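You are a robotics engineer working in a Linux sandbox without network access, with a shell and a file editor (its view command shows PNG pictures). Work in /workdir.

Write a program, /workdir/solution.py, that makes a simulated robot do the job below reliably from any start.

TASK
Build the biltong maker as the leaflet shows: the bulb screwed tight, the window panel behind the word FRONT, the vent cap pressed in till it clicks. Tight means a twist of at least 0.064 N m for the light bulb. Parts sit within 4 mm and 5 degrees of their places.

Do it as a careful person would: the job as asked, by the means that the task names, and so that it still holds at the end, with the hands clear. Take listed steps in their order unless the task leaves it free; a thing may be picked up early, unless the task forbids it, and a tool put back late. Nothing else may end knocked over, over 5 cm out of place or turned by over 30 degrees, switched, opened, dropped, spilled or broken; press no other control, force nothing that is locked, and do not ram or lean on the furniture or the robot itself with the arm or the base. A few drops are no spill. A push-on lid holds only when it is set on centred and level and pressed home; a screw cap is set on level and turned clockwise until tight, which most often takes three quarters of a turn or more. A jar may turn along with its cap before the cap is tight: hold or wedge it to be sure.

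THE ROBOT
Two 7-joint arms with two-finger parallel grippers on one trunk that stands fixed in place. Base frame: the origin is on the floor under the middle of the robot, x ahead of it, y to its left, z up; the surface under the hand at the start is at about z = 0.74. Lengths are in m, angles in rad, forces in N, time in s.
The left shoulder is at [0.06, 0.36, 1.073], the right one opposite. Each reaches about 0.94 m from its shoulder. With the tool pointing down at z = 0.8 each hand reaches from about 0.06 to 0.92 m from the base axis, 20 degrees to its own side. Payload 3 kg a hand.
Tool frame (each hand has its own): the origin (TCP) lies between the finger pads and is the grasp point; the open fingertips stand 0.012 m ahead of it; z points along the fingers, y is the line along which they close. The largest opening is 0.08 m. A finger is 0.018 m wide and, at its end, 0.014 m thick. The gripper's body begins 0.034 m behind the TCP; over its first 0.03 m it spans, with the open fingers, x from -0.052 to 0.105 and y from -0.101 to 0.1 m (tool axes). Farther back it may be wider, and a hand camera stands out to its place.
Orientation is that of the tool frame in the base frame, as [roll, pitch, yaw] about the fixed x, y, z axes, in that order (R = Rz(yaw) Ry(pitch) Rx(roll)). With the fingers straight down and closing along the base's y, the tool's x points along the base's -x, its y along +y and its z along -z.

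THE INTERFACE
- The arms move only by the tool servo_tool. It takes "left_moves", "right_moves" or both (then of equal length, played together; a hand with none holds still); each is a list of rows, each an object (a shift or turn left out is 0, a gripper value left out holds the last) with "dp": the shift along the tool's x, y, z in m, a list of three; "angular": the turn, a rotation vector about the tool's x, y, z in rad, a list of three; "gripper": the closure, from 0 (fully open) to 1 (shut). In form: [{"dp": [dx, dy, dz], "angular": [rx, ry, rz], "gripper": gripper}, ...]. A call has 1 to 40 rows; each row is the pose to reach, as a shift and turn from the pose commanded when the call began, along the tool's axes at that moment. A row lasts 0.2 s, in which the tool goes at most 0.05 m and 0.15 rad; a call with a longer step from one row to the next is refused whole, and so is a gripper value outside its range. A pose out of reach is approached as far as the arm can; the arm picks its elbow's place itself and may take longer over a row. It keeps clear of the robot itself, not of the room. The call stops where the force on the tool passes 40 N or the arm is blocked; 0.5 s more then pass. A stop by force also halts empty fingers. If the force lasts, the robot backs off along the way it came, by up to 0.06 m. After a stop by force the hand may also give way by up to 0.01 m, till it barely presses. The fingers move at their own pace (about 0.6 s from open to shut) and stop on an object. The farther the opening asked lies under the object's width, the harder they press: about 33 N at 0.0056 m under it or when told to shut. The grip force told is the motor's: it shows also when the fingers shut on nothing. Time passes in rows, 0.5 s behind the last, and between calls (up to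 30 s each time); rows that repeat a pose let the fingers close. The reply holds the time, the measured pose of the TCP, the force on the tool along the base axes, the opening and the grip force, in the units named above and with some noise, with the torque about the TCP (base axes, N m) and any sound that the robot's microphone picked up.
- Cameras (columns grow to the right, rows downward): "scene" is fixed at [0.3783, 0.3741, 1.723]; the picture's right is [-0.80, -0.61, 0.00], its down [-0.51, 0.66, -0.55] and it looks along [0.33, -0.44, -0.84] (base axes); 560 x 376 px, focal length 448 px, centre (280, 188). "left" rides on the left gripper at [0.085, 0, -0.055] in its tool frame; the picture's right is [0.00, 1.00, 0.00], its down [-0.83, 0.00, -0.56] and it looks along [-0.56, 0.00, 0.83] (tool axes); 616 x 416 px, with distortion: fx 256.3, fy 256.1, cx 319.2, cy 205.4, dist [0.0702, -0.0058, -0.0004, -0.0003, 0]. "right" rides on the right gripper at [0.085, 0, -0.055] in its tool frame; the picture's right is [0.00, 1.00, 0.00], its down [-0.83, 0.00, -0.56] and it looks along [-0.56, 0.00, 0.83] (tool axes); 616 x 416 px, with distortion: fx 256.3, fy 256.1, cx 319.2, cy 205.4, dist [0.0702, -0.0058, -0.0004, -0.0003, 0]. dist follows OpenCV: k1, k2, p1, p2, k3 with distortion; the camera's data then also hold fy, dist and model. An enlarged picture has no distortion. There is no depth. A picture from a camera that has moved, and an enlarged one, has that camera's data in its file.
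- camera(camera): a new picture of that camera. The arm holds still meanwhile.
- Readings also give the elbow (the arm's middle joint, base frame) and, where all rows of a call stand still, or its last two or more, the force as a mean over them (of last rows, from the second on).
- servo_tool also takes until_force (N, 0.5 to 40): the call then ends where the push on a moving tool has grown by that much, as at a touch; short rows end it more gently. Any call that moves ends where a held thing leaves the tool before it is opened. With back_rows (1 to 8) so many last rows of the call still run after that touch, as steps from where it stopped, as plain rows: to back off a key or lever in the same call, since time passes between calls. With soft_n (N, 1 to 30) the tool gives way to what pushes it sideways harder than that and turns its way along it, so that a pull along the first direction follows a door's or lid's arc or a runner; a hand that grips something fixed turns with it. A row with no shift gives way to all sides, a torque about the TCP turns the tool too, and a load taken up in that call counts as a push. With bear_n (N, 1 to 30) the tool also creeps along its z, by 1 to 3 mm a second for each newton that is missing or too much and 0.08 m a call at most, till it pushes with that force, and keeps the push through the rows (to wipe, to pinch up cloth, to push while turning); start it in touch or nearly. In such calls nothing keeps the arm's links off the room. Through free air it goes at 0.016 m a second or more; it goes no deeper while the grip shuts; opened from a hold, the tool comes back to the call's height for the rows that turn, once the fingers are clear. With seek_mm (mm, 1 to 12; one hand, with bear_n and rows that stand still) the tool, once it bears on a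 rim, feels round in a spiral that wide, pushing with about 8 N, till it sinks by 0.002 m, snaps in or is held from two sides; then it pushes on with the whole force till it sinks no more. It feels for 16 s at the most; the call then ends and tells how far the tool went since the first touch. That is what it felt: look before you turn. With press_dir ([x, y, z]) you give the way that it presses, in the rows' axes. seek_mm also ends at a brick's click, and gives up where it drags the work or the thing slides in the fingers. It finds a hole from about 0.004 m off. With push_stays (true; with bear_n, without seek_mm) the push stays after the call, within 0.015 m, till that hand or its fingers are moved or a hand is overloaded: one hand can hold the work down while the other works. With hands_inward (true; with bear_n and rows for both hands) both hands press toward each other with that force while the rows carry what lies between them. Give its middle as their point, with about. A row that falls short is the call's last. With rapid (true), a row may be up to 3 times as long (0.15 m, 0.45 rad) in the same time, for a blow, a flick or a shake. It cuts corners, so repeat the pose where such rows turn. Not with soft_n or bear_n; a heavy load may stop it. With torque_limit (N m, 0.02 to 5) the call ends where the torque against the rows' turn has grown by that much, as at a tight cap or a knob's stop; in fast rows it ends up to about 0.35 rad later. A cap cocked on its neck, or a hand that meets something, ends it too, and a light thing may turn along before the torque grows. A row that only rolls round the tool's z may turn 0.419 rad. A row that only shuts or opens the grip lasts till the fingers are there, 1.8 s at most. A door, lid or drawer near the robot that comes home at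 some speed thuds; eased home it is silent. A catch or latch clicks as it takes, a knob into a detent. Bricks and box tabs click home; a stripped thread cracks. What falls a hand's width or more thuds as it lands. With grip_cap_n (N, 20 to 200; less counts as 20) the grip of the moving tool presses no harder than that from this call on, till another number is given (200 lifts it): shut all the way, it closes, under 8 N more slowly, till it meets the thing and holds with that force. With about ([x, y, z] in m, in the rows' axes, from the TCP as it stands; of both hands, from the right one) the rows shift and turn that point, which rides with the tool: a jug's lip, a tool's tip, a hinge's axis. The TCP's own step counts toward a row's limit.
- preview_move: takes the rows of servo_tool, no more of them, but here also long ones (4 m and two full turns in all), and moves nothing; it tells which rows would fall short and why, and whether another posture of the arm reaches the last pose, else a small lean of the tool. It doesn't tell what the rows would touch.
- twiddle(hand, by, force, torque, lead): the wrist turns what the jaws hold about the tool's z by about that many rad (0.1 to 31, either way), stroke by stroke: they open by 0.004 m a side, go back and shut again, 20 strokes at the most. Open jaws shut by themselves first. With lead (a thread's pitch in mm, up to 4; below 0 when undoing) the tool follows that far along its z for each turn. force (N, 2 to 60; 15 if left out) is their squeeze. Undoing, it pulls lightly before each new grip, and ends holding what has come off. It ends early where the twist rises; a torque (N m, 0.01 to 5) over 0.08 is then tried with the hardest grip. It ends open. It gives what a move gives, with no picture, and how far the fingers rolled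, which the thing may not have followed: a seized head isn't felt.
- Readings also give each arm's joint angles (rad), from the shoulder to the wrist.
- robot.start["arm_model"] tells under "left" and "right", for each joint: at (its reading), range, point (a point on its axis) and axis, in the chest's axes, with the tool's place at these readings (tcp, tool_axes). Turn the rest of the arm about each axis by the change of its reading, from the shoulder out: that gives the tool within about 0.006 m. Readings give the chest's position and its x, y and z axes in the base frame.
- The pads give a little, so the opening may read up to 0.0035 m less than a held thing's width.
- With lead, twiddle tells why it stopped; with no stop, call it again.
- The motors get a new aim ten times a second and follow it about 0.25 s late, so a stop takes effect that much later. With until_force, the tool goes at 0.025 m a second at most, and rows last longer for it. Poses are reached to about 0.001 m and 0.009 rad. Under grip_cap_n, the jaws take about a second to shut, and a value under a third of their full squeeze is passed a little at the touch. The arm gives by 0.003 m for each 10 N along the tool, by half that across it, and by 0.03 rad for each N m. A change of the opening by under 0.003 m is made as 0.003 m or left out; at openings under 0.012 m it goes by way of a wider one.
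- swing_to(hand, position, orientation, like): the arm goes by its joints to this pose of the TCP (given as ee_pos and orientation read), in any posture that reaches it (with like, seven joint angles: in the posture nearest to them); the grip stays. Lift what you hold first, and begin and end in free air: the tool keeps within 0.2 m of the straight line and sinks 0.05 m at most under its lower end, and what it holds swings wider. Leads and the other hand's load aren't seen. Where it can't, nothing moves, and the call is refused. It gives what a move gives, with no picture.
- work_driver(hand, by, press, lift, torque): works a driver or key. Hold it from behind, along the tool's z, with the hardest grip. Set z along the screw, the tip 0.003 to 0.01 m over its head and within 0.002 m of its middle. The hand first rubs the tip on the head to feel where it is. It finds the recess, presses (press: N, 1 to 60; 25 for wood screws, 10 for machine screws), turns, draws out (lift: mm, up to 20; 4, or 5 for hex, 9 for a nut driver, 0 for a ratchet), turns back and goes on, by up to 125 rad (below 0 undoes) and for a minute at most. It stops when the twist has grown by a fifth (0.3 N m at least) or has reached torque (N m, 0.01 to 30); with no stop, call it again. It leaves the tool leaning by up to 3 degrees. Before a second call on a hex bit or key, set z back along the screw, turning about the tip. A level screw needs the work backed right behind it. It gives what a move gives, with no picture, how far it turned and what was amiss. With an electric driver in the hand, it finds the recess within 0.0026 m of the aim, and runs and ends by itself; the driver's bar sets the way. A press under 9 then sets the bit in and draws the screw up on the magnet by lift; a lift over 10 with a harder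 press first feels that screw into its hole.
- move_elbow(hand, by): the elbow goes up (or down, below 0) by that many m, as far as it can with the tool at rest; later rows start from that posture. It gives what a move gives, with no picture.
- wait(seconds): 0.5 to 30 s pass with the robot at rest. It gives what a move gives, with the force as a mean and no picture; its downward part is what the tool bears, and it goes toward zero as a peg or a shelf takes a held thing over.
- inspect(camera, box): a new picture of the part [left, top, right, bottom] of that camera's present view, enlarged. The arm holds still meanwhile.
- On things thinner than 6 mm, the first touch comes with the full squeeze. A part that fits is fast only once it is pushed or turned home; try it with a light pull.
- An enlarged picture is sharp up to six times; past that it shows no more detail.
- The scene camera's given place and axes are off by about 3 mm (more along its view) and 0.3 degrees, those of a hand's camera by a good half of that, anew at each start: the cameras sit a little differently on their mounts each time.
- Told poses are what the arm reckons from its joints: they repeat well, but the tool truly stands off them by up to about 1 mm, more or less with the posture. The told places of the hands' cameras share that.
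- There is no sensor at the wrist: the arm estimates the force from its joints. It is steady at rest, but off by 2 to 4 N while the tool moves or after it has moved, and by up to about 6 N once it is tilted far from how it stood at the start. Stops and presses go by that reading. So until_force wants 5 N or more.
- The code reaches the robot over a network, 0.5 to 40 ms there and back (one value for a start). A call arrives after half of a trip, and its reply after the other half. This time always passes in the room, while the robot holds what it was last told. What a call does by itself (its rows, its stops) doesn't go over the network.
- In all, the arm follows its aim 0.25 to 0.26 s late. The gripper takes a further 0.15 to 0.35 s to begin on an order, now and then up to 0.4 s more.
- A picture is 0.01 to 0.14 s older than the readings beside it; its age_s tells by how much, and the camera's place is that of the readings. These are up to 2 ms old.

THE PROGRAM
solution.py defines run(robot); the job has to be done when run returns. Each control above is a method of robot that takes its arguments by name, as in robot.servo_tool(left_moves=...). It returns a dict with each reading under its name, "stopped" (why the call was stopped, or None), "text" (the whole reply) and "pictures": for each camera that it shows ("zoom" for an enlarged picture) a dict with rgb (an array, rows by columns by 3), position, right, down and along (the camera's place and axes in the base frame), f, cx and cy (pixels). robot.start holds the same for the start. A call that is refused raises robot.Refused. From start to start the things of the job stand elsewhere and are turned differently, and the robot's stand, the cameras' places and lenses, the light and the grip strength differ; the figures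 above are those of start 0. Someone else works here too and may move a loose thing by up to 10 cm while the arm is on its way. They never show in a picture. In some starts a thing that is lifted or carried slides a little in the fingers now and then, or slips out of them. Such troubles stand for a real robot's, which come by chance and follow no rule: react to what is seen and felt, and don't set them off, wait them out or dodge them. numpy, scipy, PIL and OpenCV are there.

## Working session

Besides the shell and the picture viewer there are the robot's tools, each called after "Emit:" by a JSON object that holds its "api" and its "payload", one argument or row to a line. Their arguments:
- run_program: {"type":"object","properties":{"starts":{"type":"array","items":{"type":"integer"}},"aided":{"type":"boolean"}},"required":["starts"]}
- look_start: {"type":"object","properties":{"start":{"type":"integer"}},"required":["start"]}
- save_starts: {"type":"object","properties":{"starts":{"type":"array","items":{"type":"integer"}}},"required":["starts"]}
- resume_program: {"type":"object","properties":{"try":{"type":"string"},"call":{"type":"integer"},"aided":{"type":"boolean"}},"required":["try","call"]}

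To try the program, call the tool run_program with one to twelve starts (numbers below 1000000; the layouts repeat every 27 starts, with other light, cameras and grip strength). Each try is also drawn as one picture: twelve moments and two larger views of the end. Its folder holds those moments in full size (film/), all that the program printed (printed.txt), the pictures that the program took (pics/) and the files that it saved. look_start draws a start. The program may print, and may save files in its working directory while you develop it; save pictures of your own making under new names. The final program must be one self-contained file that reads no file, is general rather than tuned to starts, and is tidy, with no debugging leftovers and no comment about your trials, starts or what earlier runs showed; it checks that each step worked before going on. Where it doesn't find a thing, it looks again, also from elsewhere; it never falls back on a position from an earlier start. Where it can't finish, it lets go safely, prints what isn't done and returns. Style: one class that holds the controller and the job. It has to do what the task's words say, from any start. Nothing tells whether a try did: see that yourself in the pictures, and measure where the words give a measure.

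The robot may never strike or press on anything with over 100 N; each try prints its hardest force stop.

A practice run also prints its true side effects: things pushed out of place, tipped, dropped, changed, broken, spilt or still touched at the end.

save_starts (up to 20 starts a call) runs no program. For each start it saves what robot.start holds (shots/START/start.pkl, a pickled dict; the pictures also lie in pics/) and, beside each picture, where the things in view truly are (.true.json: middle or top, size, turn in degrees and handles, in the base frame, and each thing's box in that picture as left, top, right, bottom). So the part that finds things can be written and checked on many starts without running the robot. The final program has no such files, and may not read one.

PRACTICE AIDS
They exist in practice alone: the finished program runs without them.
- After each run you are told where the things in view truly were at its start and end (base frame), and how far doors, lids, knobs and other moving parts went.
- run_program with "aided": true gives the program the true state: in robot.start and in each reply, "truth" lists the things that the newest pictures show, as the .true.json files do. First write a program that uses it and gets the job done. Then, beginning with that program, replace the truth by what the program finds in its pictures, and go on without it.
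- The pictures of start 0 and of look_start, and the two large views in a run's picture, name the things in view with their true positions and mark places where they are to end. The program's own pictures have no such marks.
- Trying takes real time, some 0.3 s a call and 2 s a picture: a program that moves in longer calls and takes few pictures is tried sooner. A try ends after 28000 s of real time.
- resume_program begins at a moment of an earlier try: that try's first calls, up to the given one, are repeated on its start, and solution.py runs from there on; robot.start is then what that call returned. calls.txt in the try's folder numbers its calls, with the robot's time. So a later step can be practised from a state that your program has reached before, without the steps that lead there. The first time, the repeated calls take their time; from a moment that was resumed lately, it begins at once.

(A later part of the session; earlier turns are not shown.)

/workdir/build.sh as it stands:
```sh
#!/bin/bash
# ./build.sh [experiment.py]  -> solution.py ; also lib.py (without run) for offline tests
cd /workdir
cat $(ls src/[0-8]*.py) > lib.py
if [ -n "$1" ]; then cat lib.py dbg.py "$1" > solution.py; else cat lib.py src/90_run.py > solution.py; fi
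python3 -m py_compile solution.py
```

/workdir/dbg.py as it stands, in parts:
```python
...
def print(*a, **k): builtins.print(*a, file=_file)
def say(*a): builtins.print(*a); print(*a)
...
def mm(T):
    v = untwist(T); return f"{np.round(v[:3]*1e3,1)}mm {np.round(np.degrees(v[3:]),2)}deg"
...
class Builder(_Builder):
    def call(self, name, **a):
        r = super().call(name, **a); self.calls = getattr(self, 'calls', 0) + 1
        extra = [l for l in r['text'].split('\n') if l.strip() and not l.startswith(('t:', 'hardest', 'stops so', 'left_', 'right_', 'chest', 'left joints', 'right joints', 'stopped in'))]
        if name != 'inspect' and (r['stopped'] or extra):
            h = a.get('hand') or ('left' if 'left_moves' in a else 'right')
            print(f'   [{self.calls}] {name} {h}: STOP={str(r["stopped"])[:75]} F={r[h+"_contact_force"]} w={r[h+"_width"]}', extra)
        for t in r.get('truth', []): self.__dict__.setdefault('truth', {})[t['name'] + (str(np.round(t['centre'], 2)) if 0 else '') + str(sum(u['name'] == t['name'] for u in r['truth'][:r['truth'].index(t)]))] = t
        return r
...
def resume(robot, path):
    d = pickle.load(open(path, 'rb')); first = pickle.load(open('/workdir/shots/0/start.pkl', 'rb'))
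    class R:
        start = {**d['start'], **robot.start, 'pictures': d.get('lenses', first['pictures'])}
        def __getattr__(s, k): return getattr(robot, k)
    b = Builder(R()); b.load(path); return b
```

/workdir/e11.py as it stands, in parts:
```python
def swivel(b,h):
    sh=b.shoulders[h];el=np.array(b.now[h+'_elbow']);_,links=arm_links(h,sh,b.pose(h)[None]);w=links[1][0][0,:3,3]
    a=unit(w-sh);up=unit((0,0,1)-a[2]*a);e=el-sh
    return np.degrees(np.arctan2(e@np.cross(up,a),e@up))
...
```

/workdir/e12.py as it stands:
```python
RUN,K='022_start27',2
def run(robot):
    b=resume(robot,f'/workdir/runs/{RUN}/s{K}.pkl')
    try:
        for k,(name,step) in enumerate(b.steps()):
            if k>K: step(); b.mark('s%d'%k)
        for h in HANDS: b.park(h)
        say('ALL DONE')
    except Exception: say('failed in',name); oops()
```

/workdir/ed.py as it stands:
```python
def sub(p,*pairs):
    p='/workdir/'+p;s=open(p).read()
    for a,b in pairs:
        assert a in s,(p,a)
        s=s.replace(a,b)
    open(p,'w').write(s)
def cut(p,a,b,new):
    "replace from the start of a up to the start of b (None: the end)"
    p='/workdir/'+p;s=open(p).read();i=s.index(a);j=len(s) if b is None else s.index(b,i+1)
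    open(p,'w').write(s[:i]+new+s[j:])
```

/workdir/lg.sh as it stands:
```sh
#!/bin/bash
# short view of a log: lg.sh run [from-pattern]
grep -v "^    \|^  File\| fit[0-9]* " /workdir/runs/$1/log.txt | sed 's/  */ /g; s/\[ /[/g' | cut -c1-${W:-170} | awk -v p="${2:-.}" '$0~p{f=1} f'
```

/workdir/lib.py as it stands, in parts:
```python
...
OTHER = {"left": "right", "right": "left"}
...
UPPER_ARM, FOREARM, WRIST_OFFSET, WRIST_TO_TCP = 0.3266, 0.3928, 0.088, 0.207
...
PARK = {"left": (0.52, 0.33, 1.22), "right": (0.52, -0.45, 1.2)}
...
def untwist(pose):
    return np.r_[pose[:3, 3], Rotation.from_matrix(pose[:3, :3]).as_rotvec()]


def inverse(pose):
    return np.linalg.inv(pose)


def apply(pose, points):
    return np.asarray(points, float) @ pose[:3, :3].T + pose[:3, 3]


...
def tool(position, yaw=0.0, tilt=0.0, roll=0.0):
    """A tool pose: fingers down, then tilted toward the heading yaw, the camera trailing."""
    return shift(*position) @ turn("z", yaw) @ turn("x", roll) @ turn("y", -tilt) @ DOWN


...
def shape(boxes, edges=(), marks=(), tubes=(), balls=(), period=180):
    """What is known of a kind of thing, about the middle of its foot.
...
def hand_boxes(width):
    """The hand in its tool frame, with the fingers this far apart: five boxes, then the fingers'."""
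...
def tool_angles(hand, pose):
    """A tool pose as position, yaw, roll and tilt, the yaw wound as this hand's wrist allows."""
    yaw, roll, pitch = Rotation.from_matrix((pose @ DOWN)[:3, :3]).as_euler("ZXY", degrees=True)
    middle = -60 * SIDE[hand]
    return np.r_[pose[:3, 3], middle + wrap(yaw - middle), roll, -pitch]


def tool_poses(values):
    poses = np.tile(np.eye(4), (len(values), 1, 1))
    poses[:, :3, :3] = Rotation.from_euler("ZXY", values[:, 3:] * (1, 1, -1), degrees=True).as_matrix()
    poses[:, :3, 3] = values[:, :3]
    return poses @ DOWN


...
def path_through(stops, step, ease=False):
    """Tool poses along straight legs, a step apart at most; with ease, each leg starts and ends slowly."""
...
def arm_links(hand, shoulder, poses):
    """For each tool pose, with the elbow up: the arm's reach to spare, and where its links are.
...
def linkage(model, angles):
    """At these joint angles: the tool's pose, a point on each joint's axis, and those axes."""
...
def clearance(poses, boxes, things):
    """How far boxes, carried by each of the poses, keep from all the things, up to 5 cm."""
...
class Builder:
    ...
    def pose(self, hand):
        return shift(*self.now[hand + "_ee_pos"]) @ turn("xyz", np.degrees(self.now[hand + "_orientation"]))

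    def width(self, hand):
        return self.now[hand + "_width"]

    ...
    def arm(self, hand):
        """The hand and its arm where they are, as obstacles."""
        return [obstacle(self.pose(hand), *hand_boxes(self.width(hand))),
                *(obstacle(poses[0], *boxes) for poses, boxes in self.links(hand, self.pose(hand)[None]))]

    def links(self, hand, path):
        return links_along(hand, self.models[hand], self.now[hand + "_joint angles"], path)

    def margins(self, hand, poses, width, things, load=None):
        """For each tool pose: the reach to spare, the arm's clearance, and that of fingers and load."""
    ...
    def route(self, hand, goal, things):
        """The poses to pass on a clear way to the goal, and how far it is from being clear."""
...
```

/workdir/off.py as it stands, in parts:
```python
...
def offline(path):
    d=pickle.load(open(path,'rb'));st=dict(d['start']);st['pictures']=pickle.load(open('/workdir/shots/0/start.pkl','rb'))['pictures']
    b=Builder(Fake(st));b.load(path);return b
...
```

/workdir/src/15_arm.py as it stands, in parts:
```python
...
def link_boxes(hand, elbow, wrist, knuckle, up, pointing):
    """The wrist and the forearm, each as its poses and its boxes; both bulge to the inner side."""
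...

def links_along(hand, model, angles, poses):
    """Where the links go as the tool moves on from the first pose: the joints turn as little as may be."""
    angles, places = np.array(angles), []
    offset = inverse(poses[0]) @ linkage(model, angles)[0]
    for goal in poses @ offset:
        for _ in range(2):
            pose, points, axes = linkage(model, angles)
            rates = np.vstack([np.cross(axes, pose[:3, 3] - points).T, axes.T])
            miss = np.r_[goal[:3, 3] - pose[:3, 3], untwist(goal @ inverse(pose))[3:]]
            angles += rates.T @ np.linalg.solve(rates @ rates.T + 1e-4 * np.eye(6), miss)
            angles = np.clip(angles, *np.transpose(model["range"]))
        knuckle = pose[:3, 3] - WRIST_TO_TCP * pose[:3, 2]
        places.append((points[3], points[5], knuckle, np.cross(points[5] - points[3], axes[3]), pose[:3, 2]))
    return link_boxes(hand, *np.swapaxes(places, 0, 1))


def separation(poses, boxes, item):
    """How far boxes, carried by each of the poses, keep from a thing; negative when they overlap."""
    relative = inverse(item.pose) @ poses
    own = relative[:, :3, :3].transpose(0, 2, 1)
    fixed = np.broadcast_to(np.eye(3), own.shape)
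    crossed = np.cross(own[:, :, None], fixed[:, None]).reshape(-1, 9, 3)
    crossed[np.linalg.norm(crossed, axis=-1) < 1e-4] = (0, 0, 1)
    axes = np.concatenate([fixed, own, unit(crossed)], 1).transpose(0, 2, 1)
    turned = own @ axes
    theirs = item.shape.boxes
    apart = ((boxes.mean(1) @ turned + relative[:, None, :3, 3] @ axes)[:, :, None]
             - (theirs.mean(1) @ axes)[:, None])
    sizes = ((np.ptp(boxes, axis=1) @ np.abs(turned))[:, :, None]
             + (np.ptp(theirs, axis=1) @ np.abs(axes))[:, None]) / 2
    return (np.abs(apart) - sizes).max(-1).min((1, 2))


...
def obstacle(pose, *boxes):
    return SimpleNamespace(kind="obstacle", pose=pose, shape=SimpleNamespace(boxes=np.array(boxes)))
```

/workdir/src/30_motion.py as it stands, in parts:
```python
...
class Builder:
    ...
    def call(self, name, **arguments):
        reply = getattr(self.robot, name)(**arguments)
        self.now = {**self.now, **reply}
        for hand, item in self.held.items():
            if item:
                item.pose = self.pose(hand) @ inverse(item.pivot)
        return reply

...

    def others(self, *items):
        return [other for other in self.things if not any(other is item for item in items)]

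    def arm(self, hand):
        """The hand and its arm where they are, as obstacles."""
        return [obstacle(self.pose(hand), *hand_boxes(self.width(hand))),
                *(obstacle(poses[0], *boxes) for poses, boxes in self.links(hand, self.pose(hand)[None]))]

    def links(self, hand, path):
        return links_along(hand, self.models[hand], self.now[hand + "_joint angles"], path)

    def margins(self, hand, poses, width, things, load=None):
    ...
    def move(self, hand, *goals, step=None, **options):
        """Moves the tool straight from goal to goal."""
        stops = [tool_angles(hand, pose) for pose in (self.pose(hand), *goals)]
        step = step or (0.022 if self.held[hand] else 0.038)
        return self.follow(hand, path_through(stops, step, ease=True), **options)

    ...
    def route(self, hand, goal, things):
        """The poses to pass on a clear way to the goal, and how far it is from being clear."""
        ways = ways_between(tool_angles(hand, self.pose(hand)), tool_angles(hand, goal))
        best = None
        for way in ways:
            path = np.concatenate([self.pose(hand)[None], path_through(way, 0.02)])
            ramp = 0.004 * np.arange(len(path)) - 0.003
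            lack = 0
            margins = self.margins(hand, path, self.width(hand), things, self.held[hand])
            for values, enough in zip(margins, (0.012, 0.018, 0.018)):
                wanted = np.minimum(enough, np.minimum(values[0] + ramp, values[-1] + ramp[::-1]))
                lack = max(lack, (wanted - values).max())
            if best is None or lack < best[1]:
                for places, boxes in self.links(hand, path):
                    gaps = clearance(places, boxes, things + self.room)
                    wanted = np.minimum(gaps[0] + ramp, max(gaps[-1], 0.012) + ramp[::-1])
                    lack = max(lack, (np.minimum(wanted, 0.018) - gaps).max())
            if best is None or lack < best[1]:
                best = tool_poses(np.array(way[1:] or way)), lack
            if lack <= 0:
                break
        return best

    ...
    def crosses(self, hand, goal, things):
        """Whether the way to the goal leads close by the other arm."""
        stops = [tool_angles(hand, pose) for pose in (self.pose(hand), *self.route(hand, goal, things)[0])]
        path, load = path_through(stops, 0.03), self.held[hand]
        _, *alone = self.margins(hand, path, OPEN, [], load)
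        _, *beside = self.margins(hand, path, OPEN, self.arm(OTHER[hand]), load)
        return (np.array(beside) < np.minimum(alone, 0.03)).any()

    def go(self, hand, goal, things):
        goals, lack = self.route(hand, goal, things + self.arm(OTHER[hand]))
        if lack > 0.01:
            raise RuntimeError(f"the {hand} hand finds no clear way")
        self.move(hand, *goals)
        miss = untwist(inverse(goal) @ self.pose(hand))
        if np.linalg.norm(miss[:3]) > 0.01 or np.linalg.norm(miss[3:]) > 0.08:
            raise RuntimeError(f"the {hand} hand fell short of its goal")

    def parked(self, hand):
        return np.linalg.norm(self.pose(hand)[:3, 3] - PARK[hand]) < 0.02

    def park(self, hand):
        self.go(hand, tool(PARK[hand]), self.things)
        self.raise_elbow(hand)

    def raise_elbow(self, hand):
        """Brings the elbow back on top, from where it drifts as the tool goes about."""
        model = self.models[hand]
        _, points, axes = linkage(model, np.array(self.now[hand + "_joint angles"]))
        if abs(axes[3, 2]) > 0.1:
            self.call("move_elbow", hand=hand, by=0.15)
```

View /workdir/start0/pics/000_scene.png

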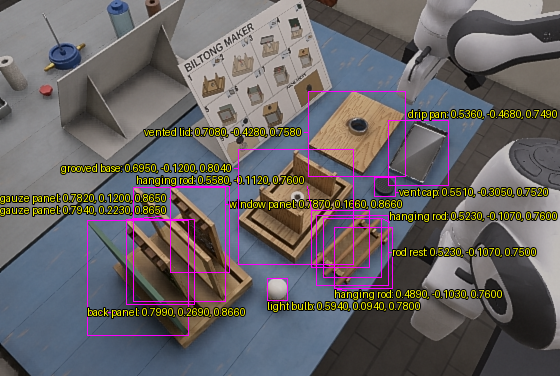

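```bash
cd /workdir; ./lg.sh 024_start27 | tail -30
```

```text
 [133] insert -> True [0.2 1.5 -1.6]mm [0.36 -0.05 0.09]deg
CONFIRM window [0.5 1. -1.3 0. -0. -0.1]
==== s5 call 138 t=402
PLAN gauze cost 1.40 left [-45, 6, 219, 0, 0, 45] -> right [45, 5, 214, 180, 0, 0] spin 0 cpu 0.6
 [139] t=408 go left [0.69 0.14 1.02 -6.74 -1.68 44.99] elbow y 0.24 sw 12 cpu 0.1
 [147] t=429 go left [0.55 0.04 1.07 -90. -0. 45. ] elbow y 0.32 sw 1 cpu 0.4
 route lack right 0.0042 [0.62 -0.32 1.06 89.92 0.08 28.82] -> [0.55 -0.04 1.13 89.96 -0.35 0.08]
 [148] t=444 go right [0.55 -0.04 1.13 89.96 -0.35 0.08] elbow y -0.31 sw 1 cpu 9.9
 [156] t=463 go right [0.74 -0.29 1.01 180.34 -5.02 0.01] elbow y -0.35 sw 2 cpu 0.5
 [159] t=467 go left [0.59 -0.1 1.27 -60. 0. 20. ] elbow y 0.18 sw 27 cpu 0.0
 [161] t=475 go left [0.45 -0.28 0.97 0. 0. 53. ] elbow y 0.05 sw 56 cpu 1.3
 [165] insert -> True [-1.3 -1.2 0.4]mm [-0.41 0.34 -0.08]deg
CONFIRM gauze [-2.3 -0.7 0.4 -0.3 0.1 0. ]
==== s6 call 169 t=493
PLAN gauze cost 0.11 left [-18, 6, 214, 0, 0, 0] spin 0 cpu 0.3
 [170] t=499 go right [0.52 -0.45 1.2 0. 0. -0. ] elbow y -0.37 sw 2 cpu 0.1
 [171] t=505 go left [0.78 0.23 1.03 -6.68 -1.73 0. ] elbow y 0.23 sw 30 cpu 0.2
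 [180] t=528 go left [0.71 0.05 1.01 -179.73 4.97 0. ] elbow y 0.22 sw 12 cpu 0.1
 [183] t=533 go right [0.65 -0.11 1.13 75. 0. 32. ] elbow y -0.33 sw 0 cpu 0.1
 [185] t=537 go right [0.47 -0.02 1.02 15. 0. 41. ] elbow y -0.25 sw -17 cpu 0.0
 [189] servo_tool left: STOP=stopped in row 15 (left hand): the force on the tool changed by as much as F=[-2.3, 0.6, 0.4] w=0.0201 []
 [189] insert -> True [1.7 -0.4 1.4]mm [-0.02 -0.28 -0.05]deg
CONFIRM gauze [1.9 -0.2 -0.1 -0.1 -0. -0.1]
==== s7 call 193 t=555
PLAN rod cost 0.36 right [0, 0, 8, -90, 0, 0] spin 180 cpu 3.1
 route lack left 0.0148 [0.71 -0.02 1.04 -180. -0.09 0.52] -> [0.52 0.33 1.22 0. 0. -0. ]
failed in the first rod
Traceback (most recent call last):
RuntimeError: the left hand finds no clear way
```

```bash
cd /workdir && ./build.sh e12.py && cat > w/t2.py <<'E'
from off import *
b=offline('/workdir/runs/024_start27/s7.pkl')
hand='left'
print(b.now['left_joint angles'], b.now['left_elbow'], np.round(tool_angles('left',b.pose('left')),2), np.round(tool_angles('right',b.pose('right')),2))
print(b.room[1].shape.boxes[0])
things=b.things+b.arm('right')
goal=tool(PARK['left'])
goals,lack=b.route(hand,goal,things)
print(lack,[np.round(tool_angles(hand,g),2) for g in goals])
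stops=[tool_angles(hand,p) for p in (b.pose(hand),*goals)]
path=np.concatenate([b.pose(hand)[None],path_through(stops,0.02)])
m=b.margins(hand,path,b.width(hand),things)
for v in m: print(np.round(v[::4]*1e3))
for places,boxes in b.links(hand,path):
    print('link',np.round(clearance(places,boxes,b.room)[::4]*1e3), np.round(clearance(places,boxes,things)[::4]*1e3))
E
cd w && PYTHONPATH=.. python3 t2.py
```

```text
Traceback (most recent call last):
  File "/workdir/w/t2.py", line 1, in <module>
    from off import *
  File "/workdir/off.py", line 5, in <module>
    exec(compile(src,'sol','exec'),globals())
    ~~~~^^^^^^^^^^^^^^^^^^^^^^^^^^^^^^^^^^^^^
  File "sol", line 11, in <module>
    def put(s,h,T):
    ^^^^^^
ModuleNotFoundError: No module named 'cv2'
```

```bash
cd /workdir/w && python3 t2.py
```

```text
[0.73, 0.773, -0.344, 1.042, 0.244, 1.372, -2.716] [0.285, 0.1971, 1.245] [   0.71   -0.02    1.04 -180.     -0.09    0.52] [ 0.47 -0.02  1.02 14.89 -0.24 40.97]
[[-1.     0.525  0.   ]
 [ 2.     2.     2.   ]]
   route lack left 0.0148 [   0.71   -0.02    1.04 -180.     -0.09    0.52] -> [ 0.52  0.33  1.22  0.    0.   -0.  ]
0.014762718579735306 [array([   0.52,    0.14,    1.17, -178.54,   -0.07,    0.04]), array([  0.57,   0.33,   1.19, -27.14,  -0.01,   7.67]), array([ 0.52,  0.33,  1.22,  0.  ,  0.  , -0.  ])]
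[ 30.  83. 100.  98. 102. 128. 139. 138. 139. 140. 142. 145. 148. 152. 152. 140. 128.]
[13. 43. 50. 50. 47. 46. 45. 44. 44. 44. 44. 45. 46. 48. 48. 46. 45.]
[36. 50. 50. 50. 50. 50. 50. 50. 50. 50. 50. 50. 50. 50. 50. 50. 50.]
link [50. 50. 50. 50. 50. 50. 50. 50. 50. 50. 50. 50. 50. 50. 50. 50. 50.] [50. 50. 50. 50. 50. 50. 50. 50. 50. 50. 50. 50. 50. 50. 50. 50. 50.]
link [50. 50. 50. 50. 26. 22. 19. 16. 13. 10.  8.  6.  5.  6.  6.  4.  3.] [ 7. 28. 50. 50. 50. 50. 50. 50. 50. 50. 50. 50. 50. 50. 50. 50. 50.]
```

```bash
cd /workdir && python3 - <<'E'
from ed import *
sub('src/30_motion.py',
("""    def go(self, hand, goal, things):
        goals, lack = self.route(hand, goal, things + self.arm(OTHER[hand]))
""","""    def go(self, hand, goal, things):
        things = things + self.arm(OTHER[hand])
        self.raise_elbow(hand, things)
        goals, lack = self.route(hand, goal, things)
"""),
("""        self.go(hand, tool(PARK[hand]), self.things)
        self.raise_elbow(hand)
""","""        self.go(hand, tool(PARK[hand]), self.things)
        self.raise_elbow(hand, self.things)
"""),
("""    def raise_elbow(self, hand):""","""    def raise_elbow(self, hand, things):"""),
("""        model = self.models[hand]
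        _, points, axes = linkage(model, np.array(self.now[hand + "_joint angles"]))
        if abs(axes[3, 2]) > 0.1:
""","""        _, _, axes = linkage(self.models[hand], np.array(self.now[hand + "_joint angles"]))
        _, room, _ = self.margins(hand, self.pose(hand)[None], self.width(hand), things)
        if abs(axes[3, 2]) > 0.1 and room[0] > 0.005:
"""))
E
sed -i "s/^RUN,K=.*/RUN,K='024_start27',7/" e12.py && ./build.sh e12.py
```

```text
(no output)
```

Emit:
{"api": "resume_program", "payload": {
  "try": "024_start27",
  "call": 193,
  "aided": true
}}

```text
start 27: the program ran to its end; ended at 560 s after 1 calls; force stops 0; side effects: none; picture: runs/025_start27/film.png
truly, at the start (base frame, m): back panel middle [0.799, 0.269, 0.866], turned -7.0 degrees; window panel middle [0.787, 0.166, 0.866], turned -7.0 degrees; gauze panel middle [0.794, 0.223, 0.865], turned -7.0 degrees; gauze panel middle [0.782, 0.12, 0.865], turned -7.0 degrees; drip pan middle [0.536, -0.468, 0.749], turned -83.0 degrees; hanging rod middle [0.489, -0.103, 0.76], turned -97.0 degrees; hanging rod middle [0.523, -0.107, 0.76], turned -97.0 degrees; hanging rod middle [0.558, -0.112, 0.76], turned -97.0 degrees; vented lid middle [0.708, -0.428, 0.758], turned -87.0 degrees; light bulb middle [0.594, 0.094, 0.78], turned -79.0 degrees; vent cap middle [0.551, -0.305, 0.752], turned -87.0 degrees; bulb stand middle [0.594, 0.094, 0.752], turned -79.0 degrees; panel holder middle [0.79, 0.188, 0.758], turned -97.0 degrees; grooved base middle [0.695, -0.12, 0.804], turned -90.0 degrees; rod rest middle [0.523, -0.107, 0.75], turned -97.0 degrees
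truly, at the end (base frame, m): back panel middle [0.763, -0.118, 0.869], turned -90.0 degrees; window panel middle [0.628, -0.12, 0.869], turned -90.0 degrees; gauze panel middle [0.695, -0.018, 0.869], turned -180.0 degrees; gauze panel middle [0.695, -0.221, 0.869], turned 0.0 degrees; drip pan middle [0.696, -0.118, 0.867], turned -90.0 degrees; hanging rod middle [0.489, -0.103, 0.76], turned -97.0 degrees; hanging rod middle [0.521, 0.141, 0.746], turned -90.0 degrees; hanging rod middle [0.581, -0.62, 0.746], turned 180.0 degrees; vented lid middle [0.708, -0.428, 0.758], turned -87.0 degrees; light bulb middle [0.696, -0.119, 0.815], turned -77.0 degrees; vent cap middle [0.551, -0.305, 0.752], turned -87.0 degrees; grooved base middle [0.696, -0.119, 0.804], turned -90.0 degrees; rod rest middle [0.524, -0.108, 0.75], turned -97.0 degrees; bulb stand middle [0.594, 0.094, 0.752], turned -79.0 degrees; panel holder middle [0.789, 0.19, 0.758], turned -96.0 degrees
failed in the first rod
RuntimeError: the left hand finds no clear way
```

```bash
cd /workdir && cat runs/025_start27/log.txt | cut -c1-220 | tail -30; cat runs/025_start27/calls.txt | tail -3 | cut -c1-300
```

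```text
  File "solution.py", line 1678, in run
    if k>K: step(); b.mark('s%d'%k)
            ~~~~^^
  File "solution.py", line 1578, in <lambda>
    ("the first rod", lambda: self.hang_rod(self.rods_by_distance()[0], 1)),
                              ~~~~~~~~~~~~~^^^^^^^^^^^^^^^^^^^^^^^^^^^^^^^
  File "solution.py", line 1531, in hang_rod
    hand = self.install(rod, entry, path, self.anchors("gauze"), [(0, 30)], (0.001, 0, 0))
  File "solution.py", line 1349, in install
    hand, spin = self.fetch(item, entry, path(np.eye(4)))
                 ~~~~~~~~~~^^^^^^^^^^^^^^^^^^^^^^^^^^^^^^
  File "solution.py", line 1303, in fetch
    self.grasp(plan.giver, item, plan.first, STANDING if item.kind in PANELS else ROUGHLY)
    ~~~~~~~~~~^^^^^^^^^^^^^^^^^^^^^^^^^^^^^^^^^^^^^^^^^^^^^^^^^^^^^^^^^^^^^^^^^^^^^^^^^^^^
  File "solution.py", line 1275, in grasp
    self.travel(hand, item.pose @ grip @ shift(z=-STANDOFF))
    ~~~~~~~~~~~^^^^^^^^^^^^^^^^^^^^^^^^^^^^^^^^^^^^^^^^^^^^^
  File "solution.py", line 1017, in travel
    self.park(other)
    ~~~~~~~~~^^^^^^^
  File "solution.py", line 1043, in park
    self.go(hand, tool(PARK[hand]), self.things)
    ~~~~~~~^^^^^^^^^^^^^^^^^^^^^^^^^^^^^^^^^^^^^
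  File "solution.py", line 1630, in go
    t = time.process_time(); super().go(hand, goal, things)
                             ~~~~~~~~~~^^^^^^^^^^^^^^^^^^^^
  File "solution.py", line 1033, in go
    raise RuntimeError(f"the {hand} hand finds no clear way")
RuntimeError: the left hand finds no clear way

192 555.8 s inspect
193 555.8 s inspect
194 559.5 s move_elbow
```

```bash
cd /workdir && python3 - <<'E'
from ed import *
sub('src/30_motion.py',
("""            if best is None or lack < best[1]:
                for places, boxes in self.links(hand, path):
                    gaps = clearance(places, boxes, things + self.room)
                    wanted = np.minimum(gaps[0] + ramp, max(gaps[-1], 0.012) + ramp[::-1])
                    lack = max(lack, (np.minimum(wanted, 0.018) - gaps).max())
            if best is None or lack < best[1]:
                best = tool_poses(np.array(way[1:] or way)), lack
""","""            if best is None or lack < best[1]:
                best = way, lack
"""),
('''"""The poses to pass on a clear way to the goal, and how far it is from being clear."""''','''"""The stops of a clear way to the goal, as tool angles, and how far it is from being clear."""'''),
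("""        stops = [tool_angles(hand, pose) for pose in (self.pose(hand), *self.route(hand, goal, things)[0])]
        path, load = path_through(stops, 0.03), self.held[hand]
""","""        path, load = path_through(self.route(hand, goal, things)[0], 0.03), self.held[hand]
"""),
("""        self.raise_elbow(hand, things)
        goals, lack = self.route(hand, goal, things)
        if lack > 0.01:
            raise RuntimeError(f"the {hand} hand finds no clear way")
        self.move(hand, *goals)
""","""        way, lack = self.route(hand, goal, things)
        if lack > 0.01:
            raise RuntimeError(f"the {hand} hand finds no clear way")
        for stop in way[1:]:
            self.advance(hand, stop, things)
"""),
("""    def parked(self, hand):""",'''    def advance(self, hand, end, things):
        """Goes one leg of a way, in parts where the elbow would else drift too near something."""
        self.raise_elbow(hand, things)
        start = tool_angles(hand, self.pose(hand))
        path = np.concatenate([self.pose(hand)[None], path_through([start, end], 0.02)])
        drifted, upright = (np.min([clearance(places, boxes, things + self.room) for places, boxes in links], 0)
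                            for links in (self.links(hand, path), arm_links(hand, self.shoulders[hand], path)[1]))
        if len(path) > 4 and (drifted < np.minimum(upright - 0.006, 0.018)).any():
            self.advance(hand, (start + end) / 2, things)
            self.advance(hand, end, things)
        elif drifted.min() < min(drifted[0] - 0.005, -0.005):
            raise RuntimeError(f"the {hand} elbow is in the way")
        elif not self.move(hand, path[-1]):
            raise RuntimeError(f"the {hand} hand met something on its way")

    def parked(self, hand):'''))
E
./build.sh e12.py
```

```text
(no output)
```

Emit:
{"api": "resume_program", "payload": {
  "try": "024_start27",
  "call": 193,
  "aided": true
}}

```text
start 27: the program ran to its end; ended at 636 s after 45 calls; force stops 0; side effects: none; picture: runs/026_start27/film.png
truly, at the start (base frame, m): back panel middle [0.799, 0.269, 0.866], turned -7.0 degrees; window panel middle [0.787, 0.166, 0.866], turned -7.0 degrees; gauze panel middle [0.794, 0.223, 0.865], turned -7.0 degrees; gauze panel middle [0.782, 0.12, 0.865], turned -7.0 degrees; drip pan middle [0.536, -0.468, 0.749], turned -83.0 degrees; hanging rod middle [0.489, -0.103, 0.76], turned -97.0 degrees; hanging rod middle [0.523, -0.107, 0.76], turned -97.0 degrees; hanging rod middle [0.558, -0.112, 0.76], turned -97.0 degrees; vented lid middle [0.708, -0.428, 0.758], turned -87.0 degrees; light bulb middle [0.594, 0.094, 0.78], turned -79.0 degrees; vent cap middle [0.551, -0.305, 0.752], turned -87.0 degrees; bulb stand middle [0.594, 0.094, 0.752], turned -79.0 degrees; panel holder middle [0.79, 0.188, 0.758], turned -97.0 degrees; grooved base middle [0.695, -0.12, 0.804], turned -90.0 degrees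; rod rest middle [0.523, -0.107, 0.75], turned -97.0 degrees
truly, at the end (base frame, m): back panel middle [0.763, -0.118, 0.869], turned -90.0 degrees; window panel middle [0.628, -0.12, 0.869], turned -90.0 degrees; gauze panel middle [0.695, -0.018, 0.869], turned -180.0 degrees; gauze panel middle [0.695, -0.221, 0.869], turned 0.0 degrees; drip pan middle [0.696, -0.118, 0.867], turned -90.0 degrees; hanging rod middle [0.489, -0.103, 0.76], turned -97.0 degrees; hanging rod middle [0.521, 0.141, 0.746], turned -90.0 degrees; hanging rod middle [0.73, -0.118, 0.971], turned -90.0 degrees; vented lid middle [0.708, -0.428, 0.758], turned -87.0 degrees; vent cap middle [0.551, -0.305, 0.752], turned -87.0 degrees; grooved base middle [0.696, -0.119, 0.804], turned -90.0 degrees; rod rest middle [0.524, -0.108, 0.75], turned -97.0 degrees; bulb stand middle [0.594, 0.094, 0.752], turned -79.0 degrees; leaflet middle [0.981, -0.335, 0.873], turned -96.0 degrees; panel holder middle [0.789, 0.19, 0.758], turned -96.0 degrees
failed in the second rod
RuntimeError: the left elbow is in the way
```

```bash
cd /workdir && ./lg.sh 026_start27; grep -B12 "RuntimeError: " runs/026_start27/log.txt | head -30 | cut -c1-150
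```

```text
PLAN rod cost 0.36 right [0, 0, 8, -90, 0, 0] spin 180 cpu 2.6
 [194] move_elbow left: STOP=None F=[-1.8, 0.3, -1.0] w=0.032 ['left hand out of reach, approached as far as the arm can: row 1']
 [195] move_elbow left: STOP=None F=[-1.7, 0.3, -0.9] w=0.032 ['left hand out of reach, approached as far as the arm can: row 1']
 [196] move_elbow left: STOP=None F=[-1.8, 0.2, -0.9] w=0.032 ['left hand out of reach, approached as far as the arm can: row 1']
 [197] move_elbow left: STOP=None F=[-1.7, 0.3, -0.9] w=0.032 ['left hand out of reach, approached as far as the arm can: row 1']
 [198] move_elbow left: STOP=None F=[-1.8, 0.3, -0.9] w=0.032 ['left hand out of reach, approached as far as the arm can: row 1']
 [200] move_elbow left: STOP=None F=[-1.5, 0.1, -1.3] w=0.032 ['left hand out of reach, approached as far as the arm can: row 1']
 [207] t=577 go left [0.52 0.33 1.22 0. 0. -0. ] elbow y 0.39 sw -5 cpu 0.3
 [208] move_elbow right: STOP=None F=[-0.4, 0.8, -0.3] w=0.032 ['right hand out of reach, approached as far as the arm can: row 1']
 [209] t=582 go right [0.58 -0.62 0.82 -0. 0. -0. ] elbow y -0.42 sw -7 cpu 0.1
 [216] move_elbow right: STOP=None F=[0.2, 1.9, -1.6] w=0.0106 ['right hand out of reach, approached as far as the arm can: row 1']
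 [218] t=602 go right [0.73 -0.12 1.03 90.33 -10.01 0.02] elbow y -0.30 sw 2 cpu 0.2
 [225] t=611 go left [0.48 -0.05 1.07 -15. 0. 53. ] elbow y 0.31 sw 2 cpu 0.3
 [228] servo_tool right: STOP=stopped in row 35 (right hand): the force on the tool changed by as much as F=[0.2, 0.5, 2.3] w=0.0106 []
 [228] insert -> True [-0.2 -0.3 -0.1]mm [-0.16 -0.28 0.14]deg
CONFIRM rod [1. -0.7 -0.4 0.1 -0.3 -0.4]
==== s8 call 232 t=625
PLAN rod cost 0.23 right [0, 0, 8, 90, 0, 0] spin 0 cpu 2.7
failed in the second rod
Traceback (most recent call last):
RuntimeError: the left elbow is in the way

                             ~~~~~~~~~~^^^^^^^^^^^^^^^^^^^^
  File "solution.py", line 1028, in go
    self.advance(hand, stop, things)
    ~~~~~~~~~~~~^^^^^^^^^^^^^^^^^^^^
  File "solution.py", line 1042, in advance
    self.advance(hand, end, things)
    ~~~~~~~~~~~~^^^^^^^^^^^^^^^^^^^
  File "solution.py", line 1041, in advance
    self.advance(hand, (start + end) / 2, things)
    ~~~~~~~~~~~~^^^^^^^^^^^^^^^^^^^^^^^^^^^^^^^^^
  File "solution.py", line 1044, in advance
    raise RuntimeError(f"the {hand} elbow is in the way")
RuntimeError: the left elbow is in the way
```

```bash
cd /workdir && cat > w/t2.py <<'E'
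from off import *
b=offline('/workdir/runs/026_start27/s8.pkl')
hand='left'
print(b.now['left_joint angles'], b.now['left_elbow'], np.round(tool_angles('left',b.pose('left')),2), np.round(tool_angles('right',b.pose('right')),2))
print(b.models['left']['range'])
things=b.things+b.arm('right')
goal=tool(PARK['left'])
way,lack=b.route(hand,goal,things)
print(lack,np.round(way,2))
path=np.concatenate([b.pose(hand)[None],path_through(way,0.02)])
for places,boxes in b.links(hand,path):
    print('true',np.round(clearance(places,boxes,b.room)[::2]*1e3), np.round(clearance(places,boxes,things)[::2]*1e3))
for places,boxes in arm_links(hand,b.shoulders[hand],path)[1]:
    print('up',np.round(clearance(places,boxes,b.room)[::2]*1e3), np.round(clearance(places,boxes,things)[::2]*1e3))
E
cd w; python3 t2.py; sed -n '192,210p;228,245p' ../runs/026_start27/calls.txt | cut -c1-100 | tr '\n' ';'
```

```text
[0.34, -0.07, 0.426, 2.314, -1.492, 0.377, 1.829] [0.099, 0.3098, 1.3931] [  0.48  -0.05   1.08 -14.98  -0.29  53.4 ] [ 0.72 -0.12  1.05 90.37 -9.72  0.12]
[[-2.86234, 2.86234], [-1.72788, 1.72788], [-2.86234, 2.86234], [0.10472, 3.03687], [-2.86234, 2.86234], [-0.57596, 3.12414], [-3.64774, 2.07694]]
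0 [[  0.48  -0.05   1.08 -14.98  -0.29  53.4 ]
 [  0.57   0.21   1.13  -3.41  -0.19  28.9 ]
 [  0.5    0.3    1.17 -12.46  -0.06   1.97]
 [  0.52   0.33   1.22   0.     0.    -0.  ]]
true [50. 50. 50. 50. 50. 50. 50. 50. 50. 50. 50. 50. 50. 50. 50.] [34. 47. 50. 50. 50. 50. 50. 50. 50. 50. 50. 50. 50. 50. 50.]
true [ 50.  50.  50.  42.  32.  23.  18.  16.   7.  -3. -10. -15. -18. -10.  -2.] [50. 50. 50. 50. 50. 50. 50. 50. 50. 50. 50. 50. 50. 50. 50.]
up [50. 50. 50. 50. 50. 50. 50. 50. 50. 50. 50. 50. 50. 50. 50.] [44. 50. 50. 50. 50. 50. 50. 50. 50. 50. 50. 50. 50. 50. 50.]
up [50. 50. 41. 31. 25. 22. 24. 28. 27. 27. 30. 33. 37. 41. 45.] [50. 50. 50. 50. 50. 50. 50. 50. 50. 50. 50. 50. 50. 50. 50.]
192 555.4 s inspect;193 555.8 s inspect;194 559.3 s move_elbow;195 560.2 s move_elbow;196 561.1 s move_elbow;197 562.0 s move_elbow;198 562.8 s move_elbow;199 564.1 s servo_tool;200 565.5 s move_elbow;201 566.8 s servo_tool;202 568.4 s servo_tool;203 570.5 s servo_tool;204 572.7 s servo_tool;205 574.3 s servo_tool;206 575.6 s servo_tool;207 577.0 s servo_tool;208 578.1 s move_elbow;209 582.5 s servo_tool;210 582.5 s inspect;228 621.4 s servo_tool;229 622.5 s servo_tool;230 624.7 s servo_tool;231 624.7 s inspect;232 624.7 s inspect;233 629.9 s servo_tool;234 631.2 s servo_tool;235 632.4 s servo_tool;236 633.5 s servo_tool;237 634.9 s servo_tool;238 636.3 s servo_tool;
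```

```bash
cd /workdir && python3 - <<'E'
from ed import *
cut('src/15_arm.py','def links_along(','def separation(','''def swivel_of(model, angles):
    """By how many degrees the elbow's axis is off level."""
    return np.degrees(np.arcsin(linkage(model, angles)[2][3, 2]))


def joints_for(model, angles, goal, swivel=None):
    """Joint angles that take the tool to a nearby goal: the nearest ones, or those with this swivel."""
    for _ in range(2 if swivel is None else 20):
        pose, points, axes = linkage(model, angles)
        rates = np.vstack([np.cross(axes, pose[:3, 3] - points).T, axes.T])
        miss = np.r_[goal[:3, 3] - pose[:3, 3], untwist(goal @ inverse(pose))[3:]]
        if swivel is not None:
            rates = np.vstack([rates, np.r_[np.cross(axes[:3], axes[3])[:, 2], 0, 0, 0, 0]])
            miss = np.r_[miss, np.clip(np.sin(np.radians(swivel)) - axes[3, 2], -0.06, 0.06)]
        angles = angles + rates.T @ np.linalg.solve(rates @ rates.T + 1e-4 * np.eye(len(miss)), miss)
        angles = np.clip(angles, *np.transpose(model["range"]))
    return angles


def joints_along(model, angles, poses):
    """The joint angles as the tool moves on from the first pose, where the arm has these."""
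    postures = [angles]
    for goal in poses[1:] @ inverse(poses[0]) @ linkage(model, angles)[0]:
        postures.append(joints_for(model, postures[-1], goal))
    return postures


def links_at(hand, model, postures):
    places = []
    for angles in postures:
        pose, points, axes = linkage(model, angles)
        knuckle, up = apply(pose, (0, 0, -WRIST_TO_TCP)), np.cross(points[5] - points[3], axes[3])
        places.append((points[3], points[5], knuckle, up, pose[:3, 2]))
    return link_boxes(hand, *np.swapaxes(places, 0, 1))


''')
sub('src/30_motion.py',
("""        return [obstacle(self.pose(hand), *hand_boxes(self.width(hand))),
                *(obstacle(poses[0], *boxes) for poses, boxes in self.links(hand, self.pose(hand)[None]))]

    def links(self, hand, path):
        return links_along(hand, self.models[hand], self.now[hand + "_joint angles"], path)
""","""        links = links_at(hand, self.models[hand], [self.joints(hand)])
        return [obstacle(self.pose(hand), *hand_boxes(self.width(hand))),
                *(obstacle(poses[0], *boxes) for poses, boxes in links)]
"""),
("""    def others(self,""","""    def joints(self, hand):
        return np.array(self.now[hand + "_joint angles"])

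    def others(self,"""))
E
cat > e13.py <<'E'
def run(robot):
    b=resume(robot,'/workdir/runs/026_start27/s8.pkl')
    for h,sws in (('left',(10,20,0)),('right',(-15,0,-3))):
        m=b.models[h]
        for sw in sws:
            q=b.joints(h);T=b.pose(h);t=b.now['t']
            like=joints_for(m,q,linkage(m,q)[0],sw)
            mid=linkage(m,(q+like)/2)[0]
            r=b.call('swing_to',hand=h,position=b.now[h+'_ee_pos'],orientation=b.now[h+'_orientation'],like=like.tolist())
            say(h,'from',round(swivel_of(m,q),1),'to',sw,'got',round(swivel_of(m,b.joints(h)),1),'dq',np.round(b.joints(h)-like,3),'dt',round(b.now['t']-t,1),mm(inverse(T)@b.pose(h)),'mid',mm(inverse(linkage(m,q)[0])@mid),'elbow',b.now[h+'_elbow'])
E
./build.sh e13.py
```

```text
(no output)
```

Emit:
{"api": "resume_program", "payload": {
  "try": "026_start27",
  "call": 232
}}

```text
start 27: the program ran to its end; ended at 635 s after 6 calls; force stops 0; side effects: none; picture: runs/027_start27/film.png
truly, at the start (base frame, m): back panel middle [0.799, 0.269, 0.866], turned -7.0 degrees; window panel middle [0.787, 0.166, 0.866], turned -7.0 degrees; gauze panel middle [0.794, 0.223, 0.865], turned -7.0 degrees; gauze panel middle [0.782, 0.12, 0.865], turned -7.0 degrees; drip pan middle [0.536, -0.468, 0.749], turned -83.0 degrees; hanging rod middle [0.489, -0.103, 0.76], turned -97.0 degrees; hanging rod middle [0.523, -0.107, 0.76], turned -97.0 degrees; hanging rod middle [0.558, -0.112, 0.76], turned -97.0 degrees; vented lid middle [0.708, -0.428, 0.758], turned -87.0 degrees; light bulb middle [0.594, 0.094, 0.78], turned -79.0 degrees; vent cap middle [0.551, -0.305, 0.752], turned -87.0 degrees; bulb stand middle [0.594, 0.094, 0.752], turned -79.0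 degrees; panel holder middle [0.79, 0.188, 0.758], turned -97.0 degrees; grooved base middle [0.695, -0.12, 0.804], turned -90.0 degrees; rod rest middle [0.523, -0.107, 0.75], turned -97.0 degrees
truly, at the end (base frame, m): back panel middle [0.763, -0.118, 0.869], turned -90.0 degrees; window panel middle [0.628, -0.12, 0.869], turned -90.0 degrees; gauze panel middle [0.695, -0.018, 0.869], turned -180.0 degrees; gauze panel middle [0.695, -0.221, 0.869], turned 0.0 degrees; drip pan middle [0.696, -0.118, 0.867], turned -90.0 degrees; hanging rod middle [0.489, -0.103, 0.76], turned -97.0 degrees; hanging rod middle [0.521, 0.141, 0.746], turned -90.0 degrees; hanging rod middle [0.73, -0.118, 0.971], turned -90.0 degrees; vented lid middle [0.708, -0.428, 0.758], turned -87.0 degrees; vent cap middle [0.551, -0.305, 0.752], turned -87.0 degrees; grooved base middle [0.696, -0.119, 0.804], turned -90.0 degrees; rod rest middle [0.524, -0.108, 0.75], turned -97.0 degrees; bulb stand middle [0.594, 0.094, 0.752], turned -79.0 degrees; leaflet middle [0.981, -0.335, 0.873], turned -96.0 degrees; panel holder middle [0.789, 0.19, 0.758], turned -96.0 degrees
left from 1.7 to 10 got 9.2 dq [ 0.022  0.013 -0.02  -0.001 -0.013  0.013  0.008] dt 2.1 [-0.1  0.3  0.1]mm [ 0.03 -0.   -0.1 ]deg mid [-10.   -0.6  -8.7]mm [ 0.66 -0.81 -0.73]deg elbow [0.072, 0.2819, 1.39]
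left from 9.2 to 20 got 20.8 dq [-0.005 -0.014  0.001  0.007  0.034 -0.012 -0.026] dt 1.1 [-0.3  0.1 -0. ]mm [-0.09 -0.   -0.07]deg mid [-1.7 -0.8 -3.2]mm [ 0.13  0.08 -0.09]deg elbow [0.032, 0.2381, 1.3749]
left from 20.8 to 0 got 0.2 dq [-0.047  0.001  0.046 -0.002 -0.004 -0.001  0.001] dt 3.0 [-0.2 -0.2 -0. ]mm [ 0.03 -0.23  0.24]deg mid [-38.5  -3.7 -40. ]mm [ 3.22 -2.53 -3.17]deg elbow [0.1039, 0.3161, 1.3938]
right from 2.4 to -15 got -13.5 dq [-0.041 -0.015  0.05   0.006 -0.029 -0.011  0.014] dt 1.8 [0.2 0.1 0.1]mm [ 0.06 -0.12 -0.04]deg mid [ 2.5  4.1 16.4]mm [-1.83  0.4   0.16]deg elbow [0.2291, -0.24, 1.325]
right from -13.5 to 0 got -0.5 dq [ 0.023 -0.001 -0.024  0.001  0.008 -0.003 -0.004] dt 1.6 [ 0.2 -0.7  0.1]mm [0.12 0.08 0.1 ]deg mid [ 1.6  2.5 10. ]mm [-1.12  0.23  0.11]deg elbow [0.246, -0.287, 1.331]
right from -0.5 to -3 got -2.2 dq [-0.033  0.001  0.036 -0.001 -0.015  0.002  0.008] dt 0.9 [-0.2  0.1  0.4]mm [-0.12 -0.08 -0.1 ]deg mid [0.  0.1 0.3]mm [-0.04  0.01 -0.  ]deg elbow [0.2439, -0.281, 1.3308]
```

```bash
cd /workdir && python3 - <<'E'
from ed import *
cut('src/15_arm.py','def joints_for(','def joints_along(','''def joint_rates(pose, points, axes):
    return np.vstack([np.cross(axes, pose[:3, 3] - points).T, axes.T])


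def joints_for(model, angles, goal):
    """The joint angles for a nearby tool pose: the arm turns its joints as little as may be."""
    for _ in range(2):
        pose, points, axes = linkage(model, angles)
        rates = joint_rates(pose, points, axes)
        miss = np.r_[goal[:3, 3] - pose[:3, 3], untwist(goal @ inverse(pose))[3:]]
        angles = angles + rates.T @ np.linalg.solve(rates @ rates.T + 1e-4 * np.eye(6), miss)
        angles = np.clip(angles, *np.transpose(model["range"]))
    return angles


def joints_round(model, angles, swivel):
    """Joint angles, a small step apart, that take the elbow round to a swivel, the tool at rest."""
    goal, postures = linkage(model, angles)[0], [angles]
    low, high = np.transpose(model["range"])
    way = np.sign(swivel - swivel_of(model, angles))
    while len(postures) < 80 and way * (swivel - swivel_of(model, angles)) > 0.5:
        pose, points, axes = linkage(model, angles)
        idle = np.linalg.svd(joint_rates(pose, points, axes))[2][-1]
        step = 0.05 * way * idle * np.sign(idle[:3] @ np.cross(axes[:3], axes[3])[:, 2])
        if (np.where(step > 0, high - angles, angles - low) < 3 * np.abs(step)).any():
            break
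        angles = joints_for(model, angles + step, goal)
        postures.append(angles)
    return postures


''')
cut('src/30_motion.py','    def go(self',None,'''    def go(self, hand, goal, things):
        things = things + self.arm(OTHER[hand])
        way, lack = self.route(hand, goal, things)
        if lack > 0.01:
            raise RuntimeError(f"the {hand} hand finds no clear way")
        for stop in way[1:]:
            self.advance(hand, stop, things + self.room, 10 if stop is way[-1] else 40)
        miss = untwist(inverse(goal) @ self.pose(hand))
        if np.linalg.norm(miss[:3]) > 0.01 or np.linalg.norm(miss[3:]) > 0.08:
            raise RuntimeError(f"the {hand} hand fell short of its goal")

    def advance(self, hand, end, things, swivel_left):
        """Goes one leg of a way, after which the elbow is to be no farther round than swivel_left.

        The elbow drifts round as the tool moves, so it is first swung to where it will stay clear.
        """
        def gaps(links):
            return np.min([clearance(places, boxes, things) for places, boxes in links], axis=0)

        model, start = self.models[hand], tool_angles(hand, self.pose(hand))
        path = np.concatenate([self.pose(hand)[None], path_through([start, end], 0.02)])
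        wanted = np.minimum(gaps(arm_links(hand, self.shoulders[hand], path)[1]) - 0.004, 0.025)
        options = []
        for swivel in (swivel_of(model, self.joints(hand)), 0, 8, -8, 16, -16, 28, -28):
            swing = joints_round(model, self.joints(hand), swivel)
            postures = joints_along(model, swing[-1], path)
            before, after = (gaps(links_at(hand, model, part)) for part in (swing, postures))
            lack = max(min(before[0], wanted[0]) - before.min(), (wanted - after).max(), 0)
            drift = max(abs(swivel_of(model, postures[-1])) - swivel_left, 0)
            options.append((lack + drift / 2000, lack, swing))
            if options[-1][0] < 0.001:
                break
        cost, lack, swing = min(options, key=lambda option: option[0])
        if cost > 0.003 and len(path) > 6:
            self.advance(hand, (start + end) / 2, things, 40)
            self.advance(hand, end, things, swivel_left)
            return
        if lack > 0.02:
            raise RuntimeError(f"the {hand} elbow finds no clear way")
        place = {"position": self.now[hand + "_ee_pos"], "orientation": self.now[hand + "_orientation"]}
        for angles in swing[:0:-12][::-1]:
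            self.call("swing_to", hand=hand, like=angles.tolist(), **place)
        if not self.move(hand, path[-1]):
            raise RuntimeError(f"the {hand} hand met something on its way")

    def parked(self, hand):
        return np.linalg.norm(self.pose(hand)[:3, 3] - PARK[hand]) < 0.02

    def park(self, hand):
        self.go(hand, tool(PARK[hand]), self.things)
''')
sub('dbg.py',("""        if name != 'inspect' and""","""        if name == 'swing_to': print(f'   [{self.calls}] swing {a["hand"]} sw {swivel_of(self.models[a["hand"]], self.joints(a["hand"])):.0f} dq {np.abs(self.joints(a["hand"]) - a["like"]).max():.2f}')
        if name != 'inspect' and"""))
E
sed -i "s/^RUN,K=.*/RUN,K='026_start27',8/" e12.py && ./build.sh e12.py
```

```text
(no output)
```

Emit:
{"api": "resume_program", "payload": {
  "try": "026_start27",
  "call": 232,
  "aided": true
}}

```text
start 27: the program ran to its end; ended at 758 s after 65 calls; force stops 0; side effects: bd lid is still touched; picture: runs/028_start27/film.png
truly, at the start (base frame, m): back panel middle [0.799, 0.269, 0.866], turned -7.0 degrees; window panel middle [0.787, 0.166, 0.866], turned -7.0 degrees; gauze panel middle [0.794, 0.223, 0.865], turned -7.0 degrees; gauze panel middle [0.782, 0.12, 0.865], turned -7.0 degrees; drip pan middle [0.536, -0.468, 0.749], turned -83.0 degrees; hanging rod middle [0.489, -0.103, 0.76], turned -97.0 degrees; hanging rod middle [0.523, -0.107, 0.76], turned -97.0 degrees; hanging rod middle [0.558, -0.112, 0.76], turned -97.0 degrees; vented lid middle [0.708, -0.428, 0.758], turned -87.0 degrees; light bulb middle [0.594, 0.094, 0.78], turned -79.0 degrees; vent cap middle [0.551, -0.305, 0.752], turned -87.0 degrees; bulb stand middle [0.594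, 0.094, 0.752], turned -79.0 degrees; panel holder middle [0.79, 0.188, 0.758], turned -97.0 degrees; grooved base middle [0.695, -0.12, 0.804], turned -90.0 degrees; rod rest middle [0.523, -0.107, 0.75], turned -97.0 degrees
truly, at the end (base frame, m): back panel middle [0.763, -0.118, 0.869], turned -90.0 degrees; window panel middle [0.628, -0.12, 0.869], turned -90.0 degrees; gauze panel middle [0.695, -0.017, 0.87], turned -180.0 degrees; gauze panel middle [0.695, -0.222, 0.87], turned 0.0 degrees; drip pan middle [0.696, -0.118, 0.867], turned -90.0 degrees; hanging rod middle [0.73, -0.118, 0.971], turned -90.0 degrees; vented lid middle [0.695, -0.12, 1.045], turned -89.0 degrees; light bulb middle [0.696, -0.119, 0.815], turned -77.0 degrees; vent cap middle [0.551, -0.305, 0.752], turned -87.0 degrees; rod rest middle [0.524, -0.108, 0.75], turned -97.0 degrees; grooved base middle [0.696, -0.119, 0.804], turned -90.0 degrees; bulb stand middle [0.594, 0.094, 0.752], turned -79.0 degrees; leaflet middle [0.981, -0.335, 0.873], turned -96.0 degrees; panel holder middle [0.789, 0.19, 0.758], turned -96.0 degrees
failed in the lid
RuntimeError: the left elbow finds no clear way
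```

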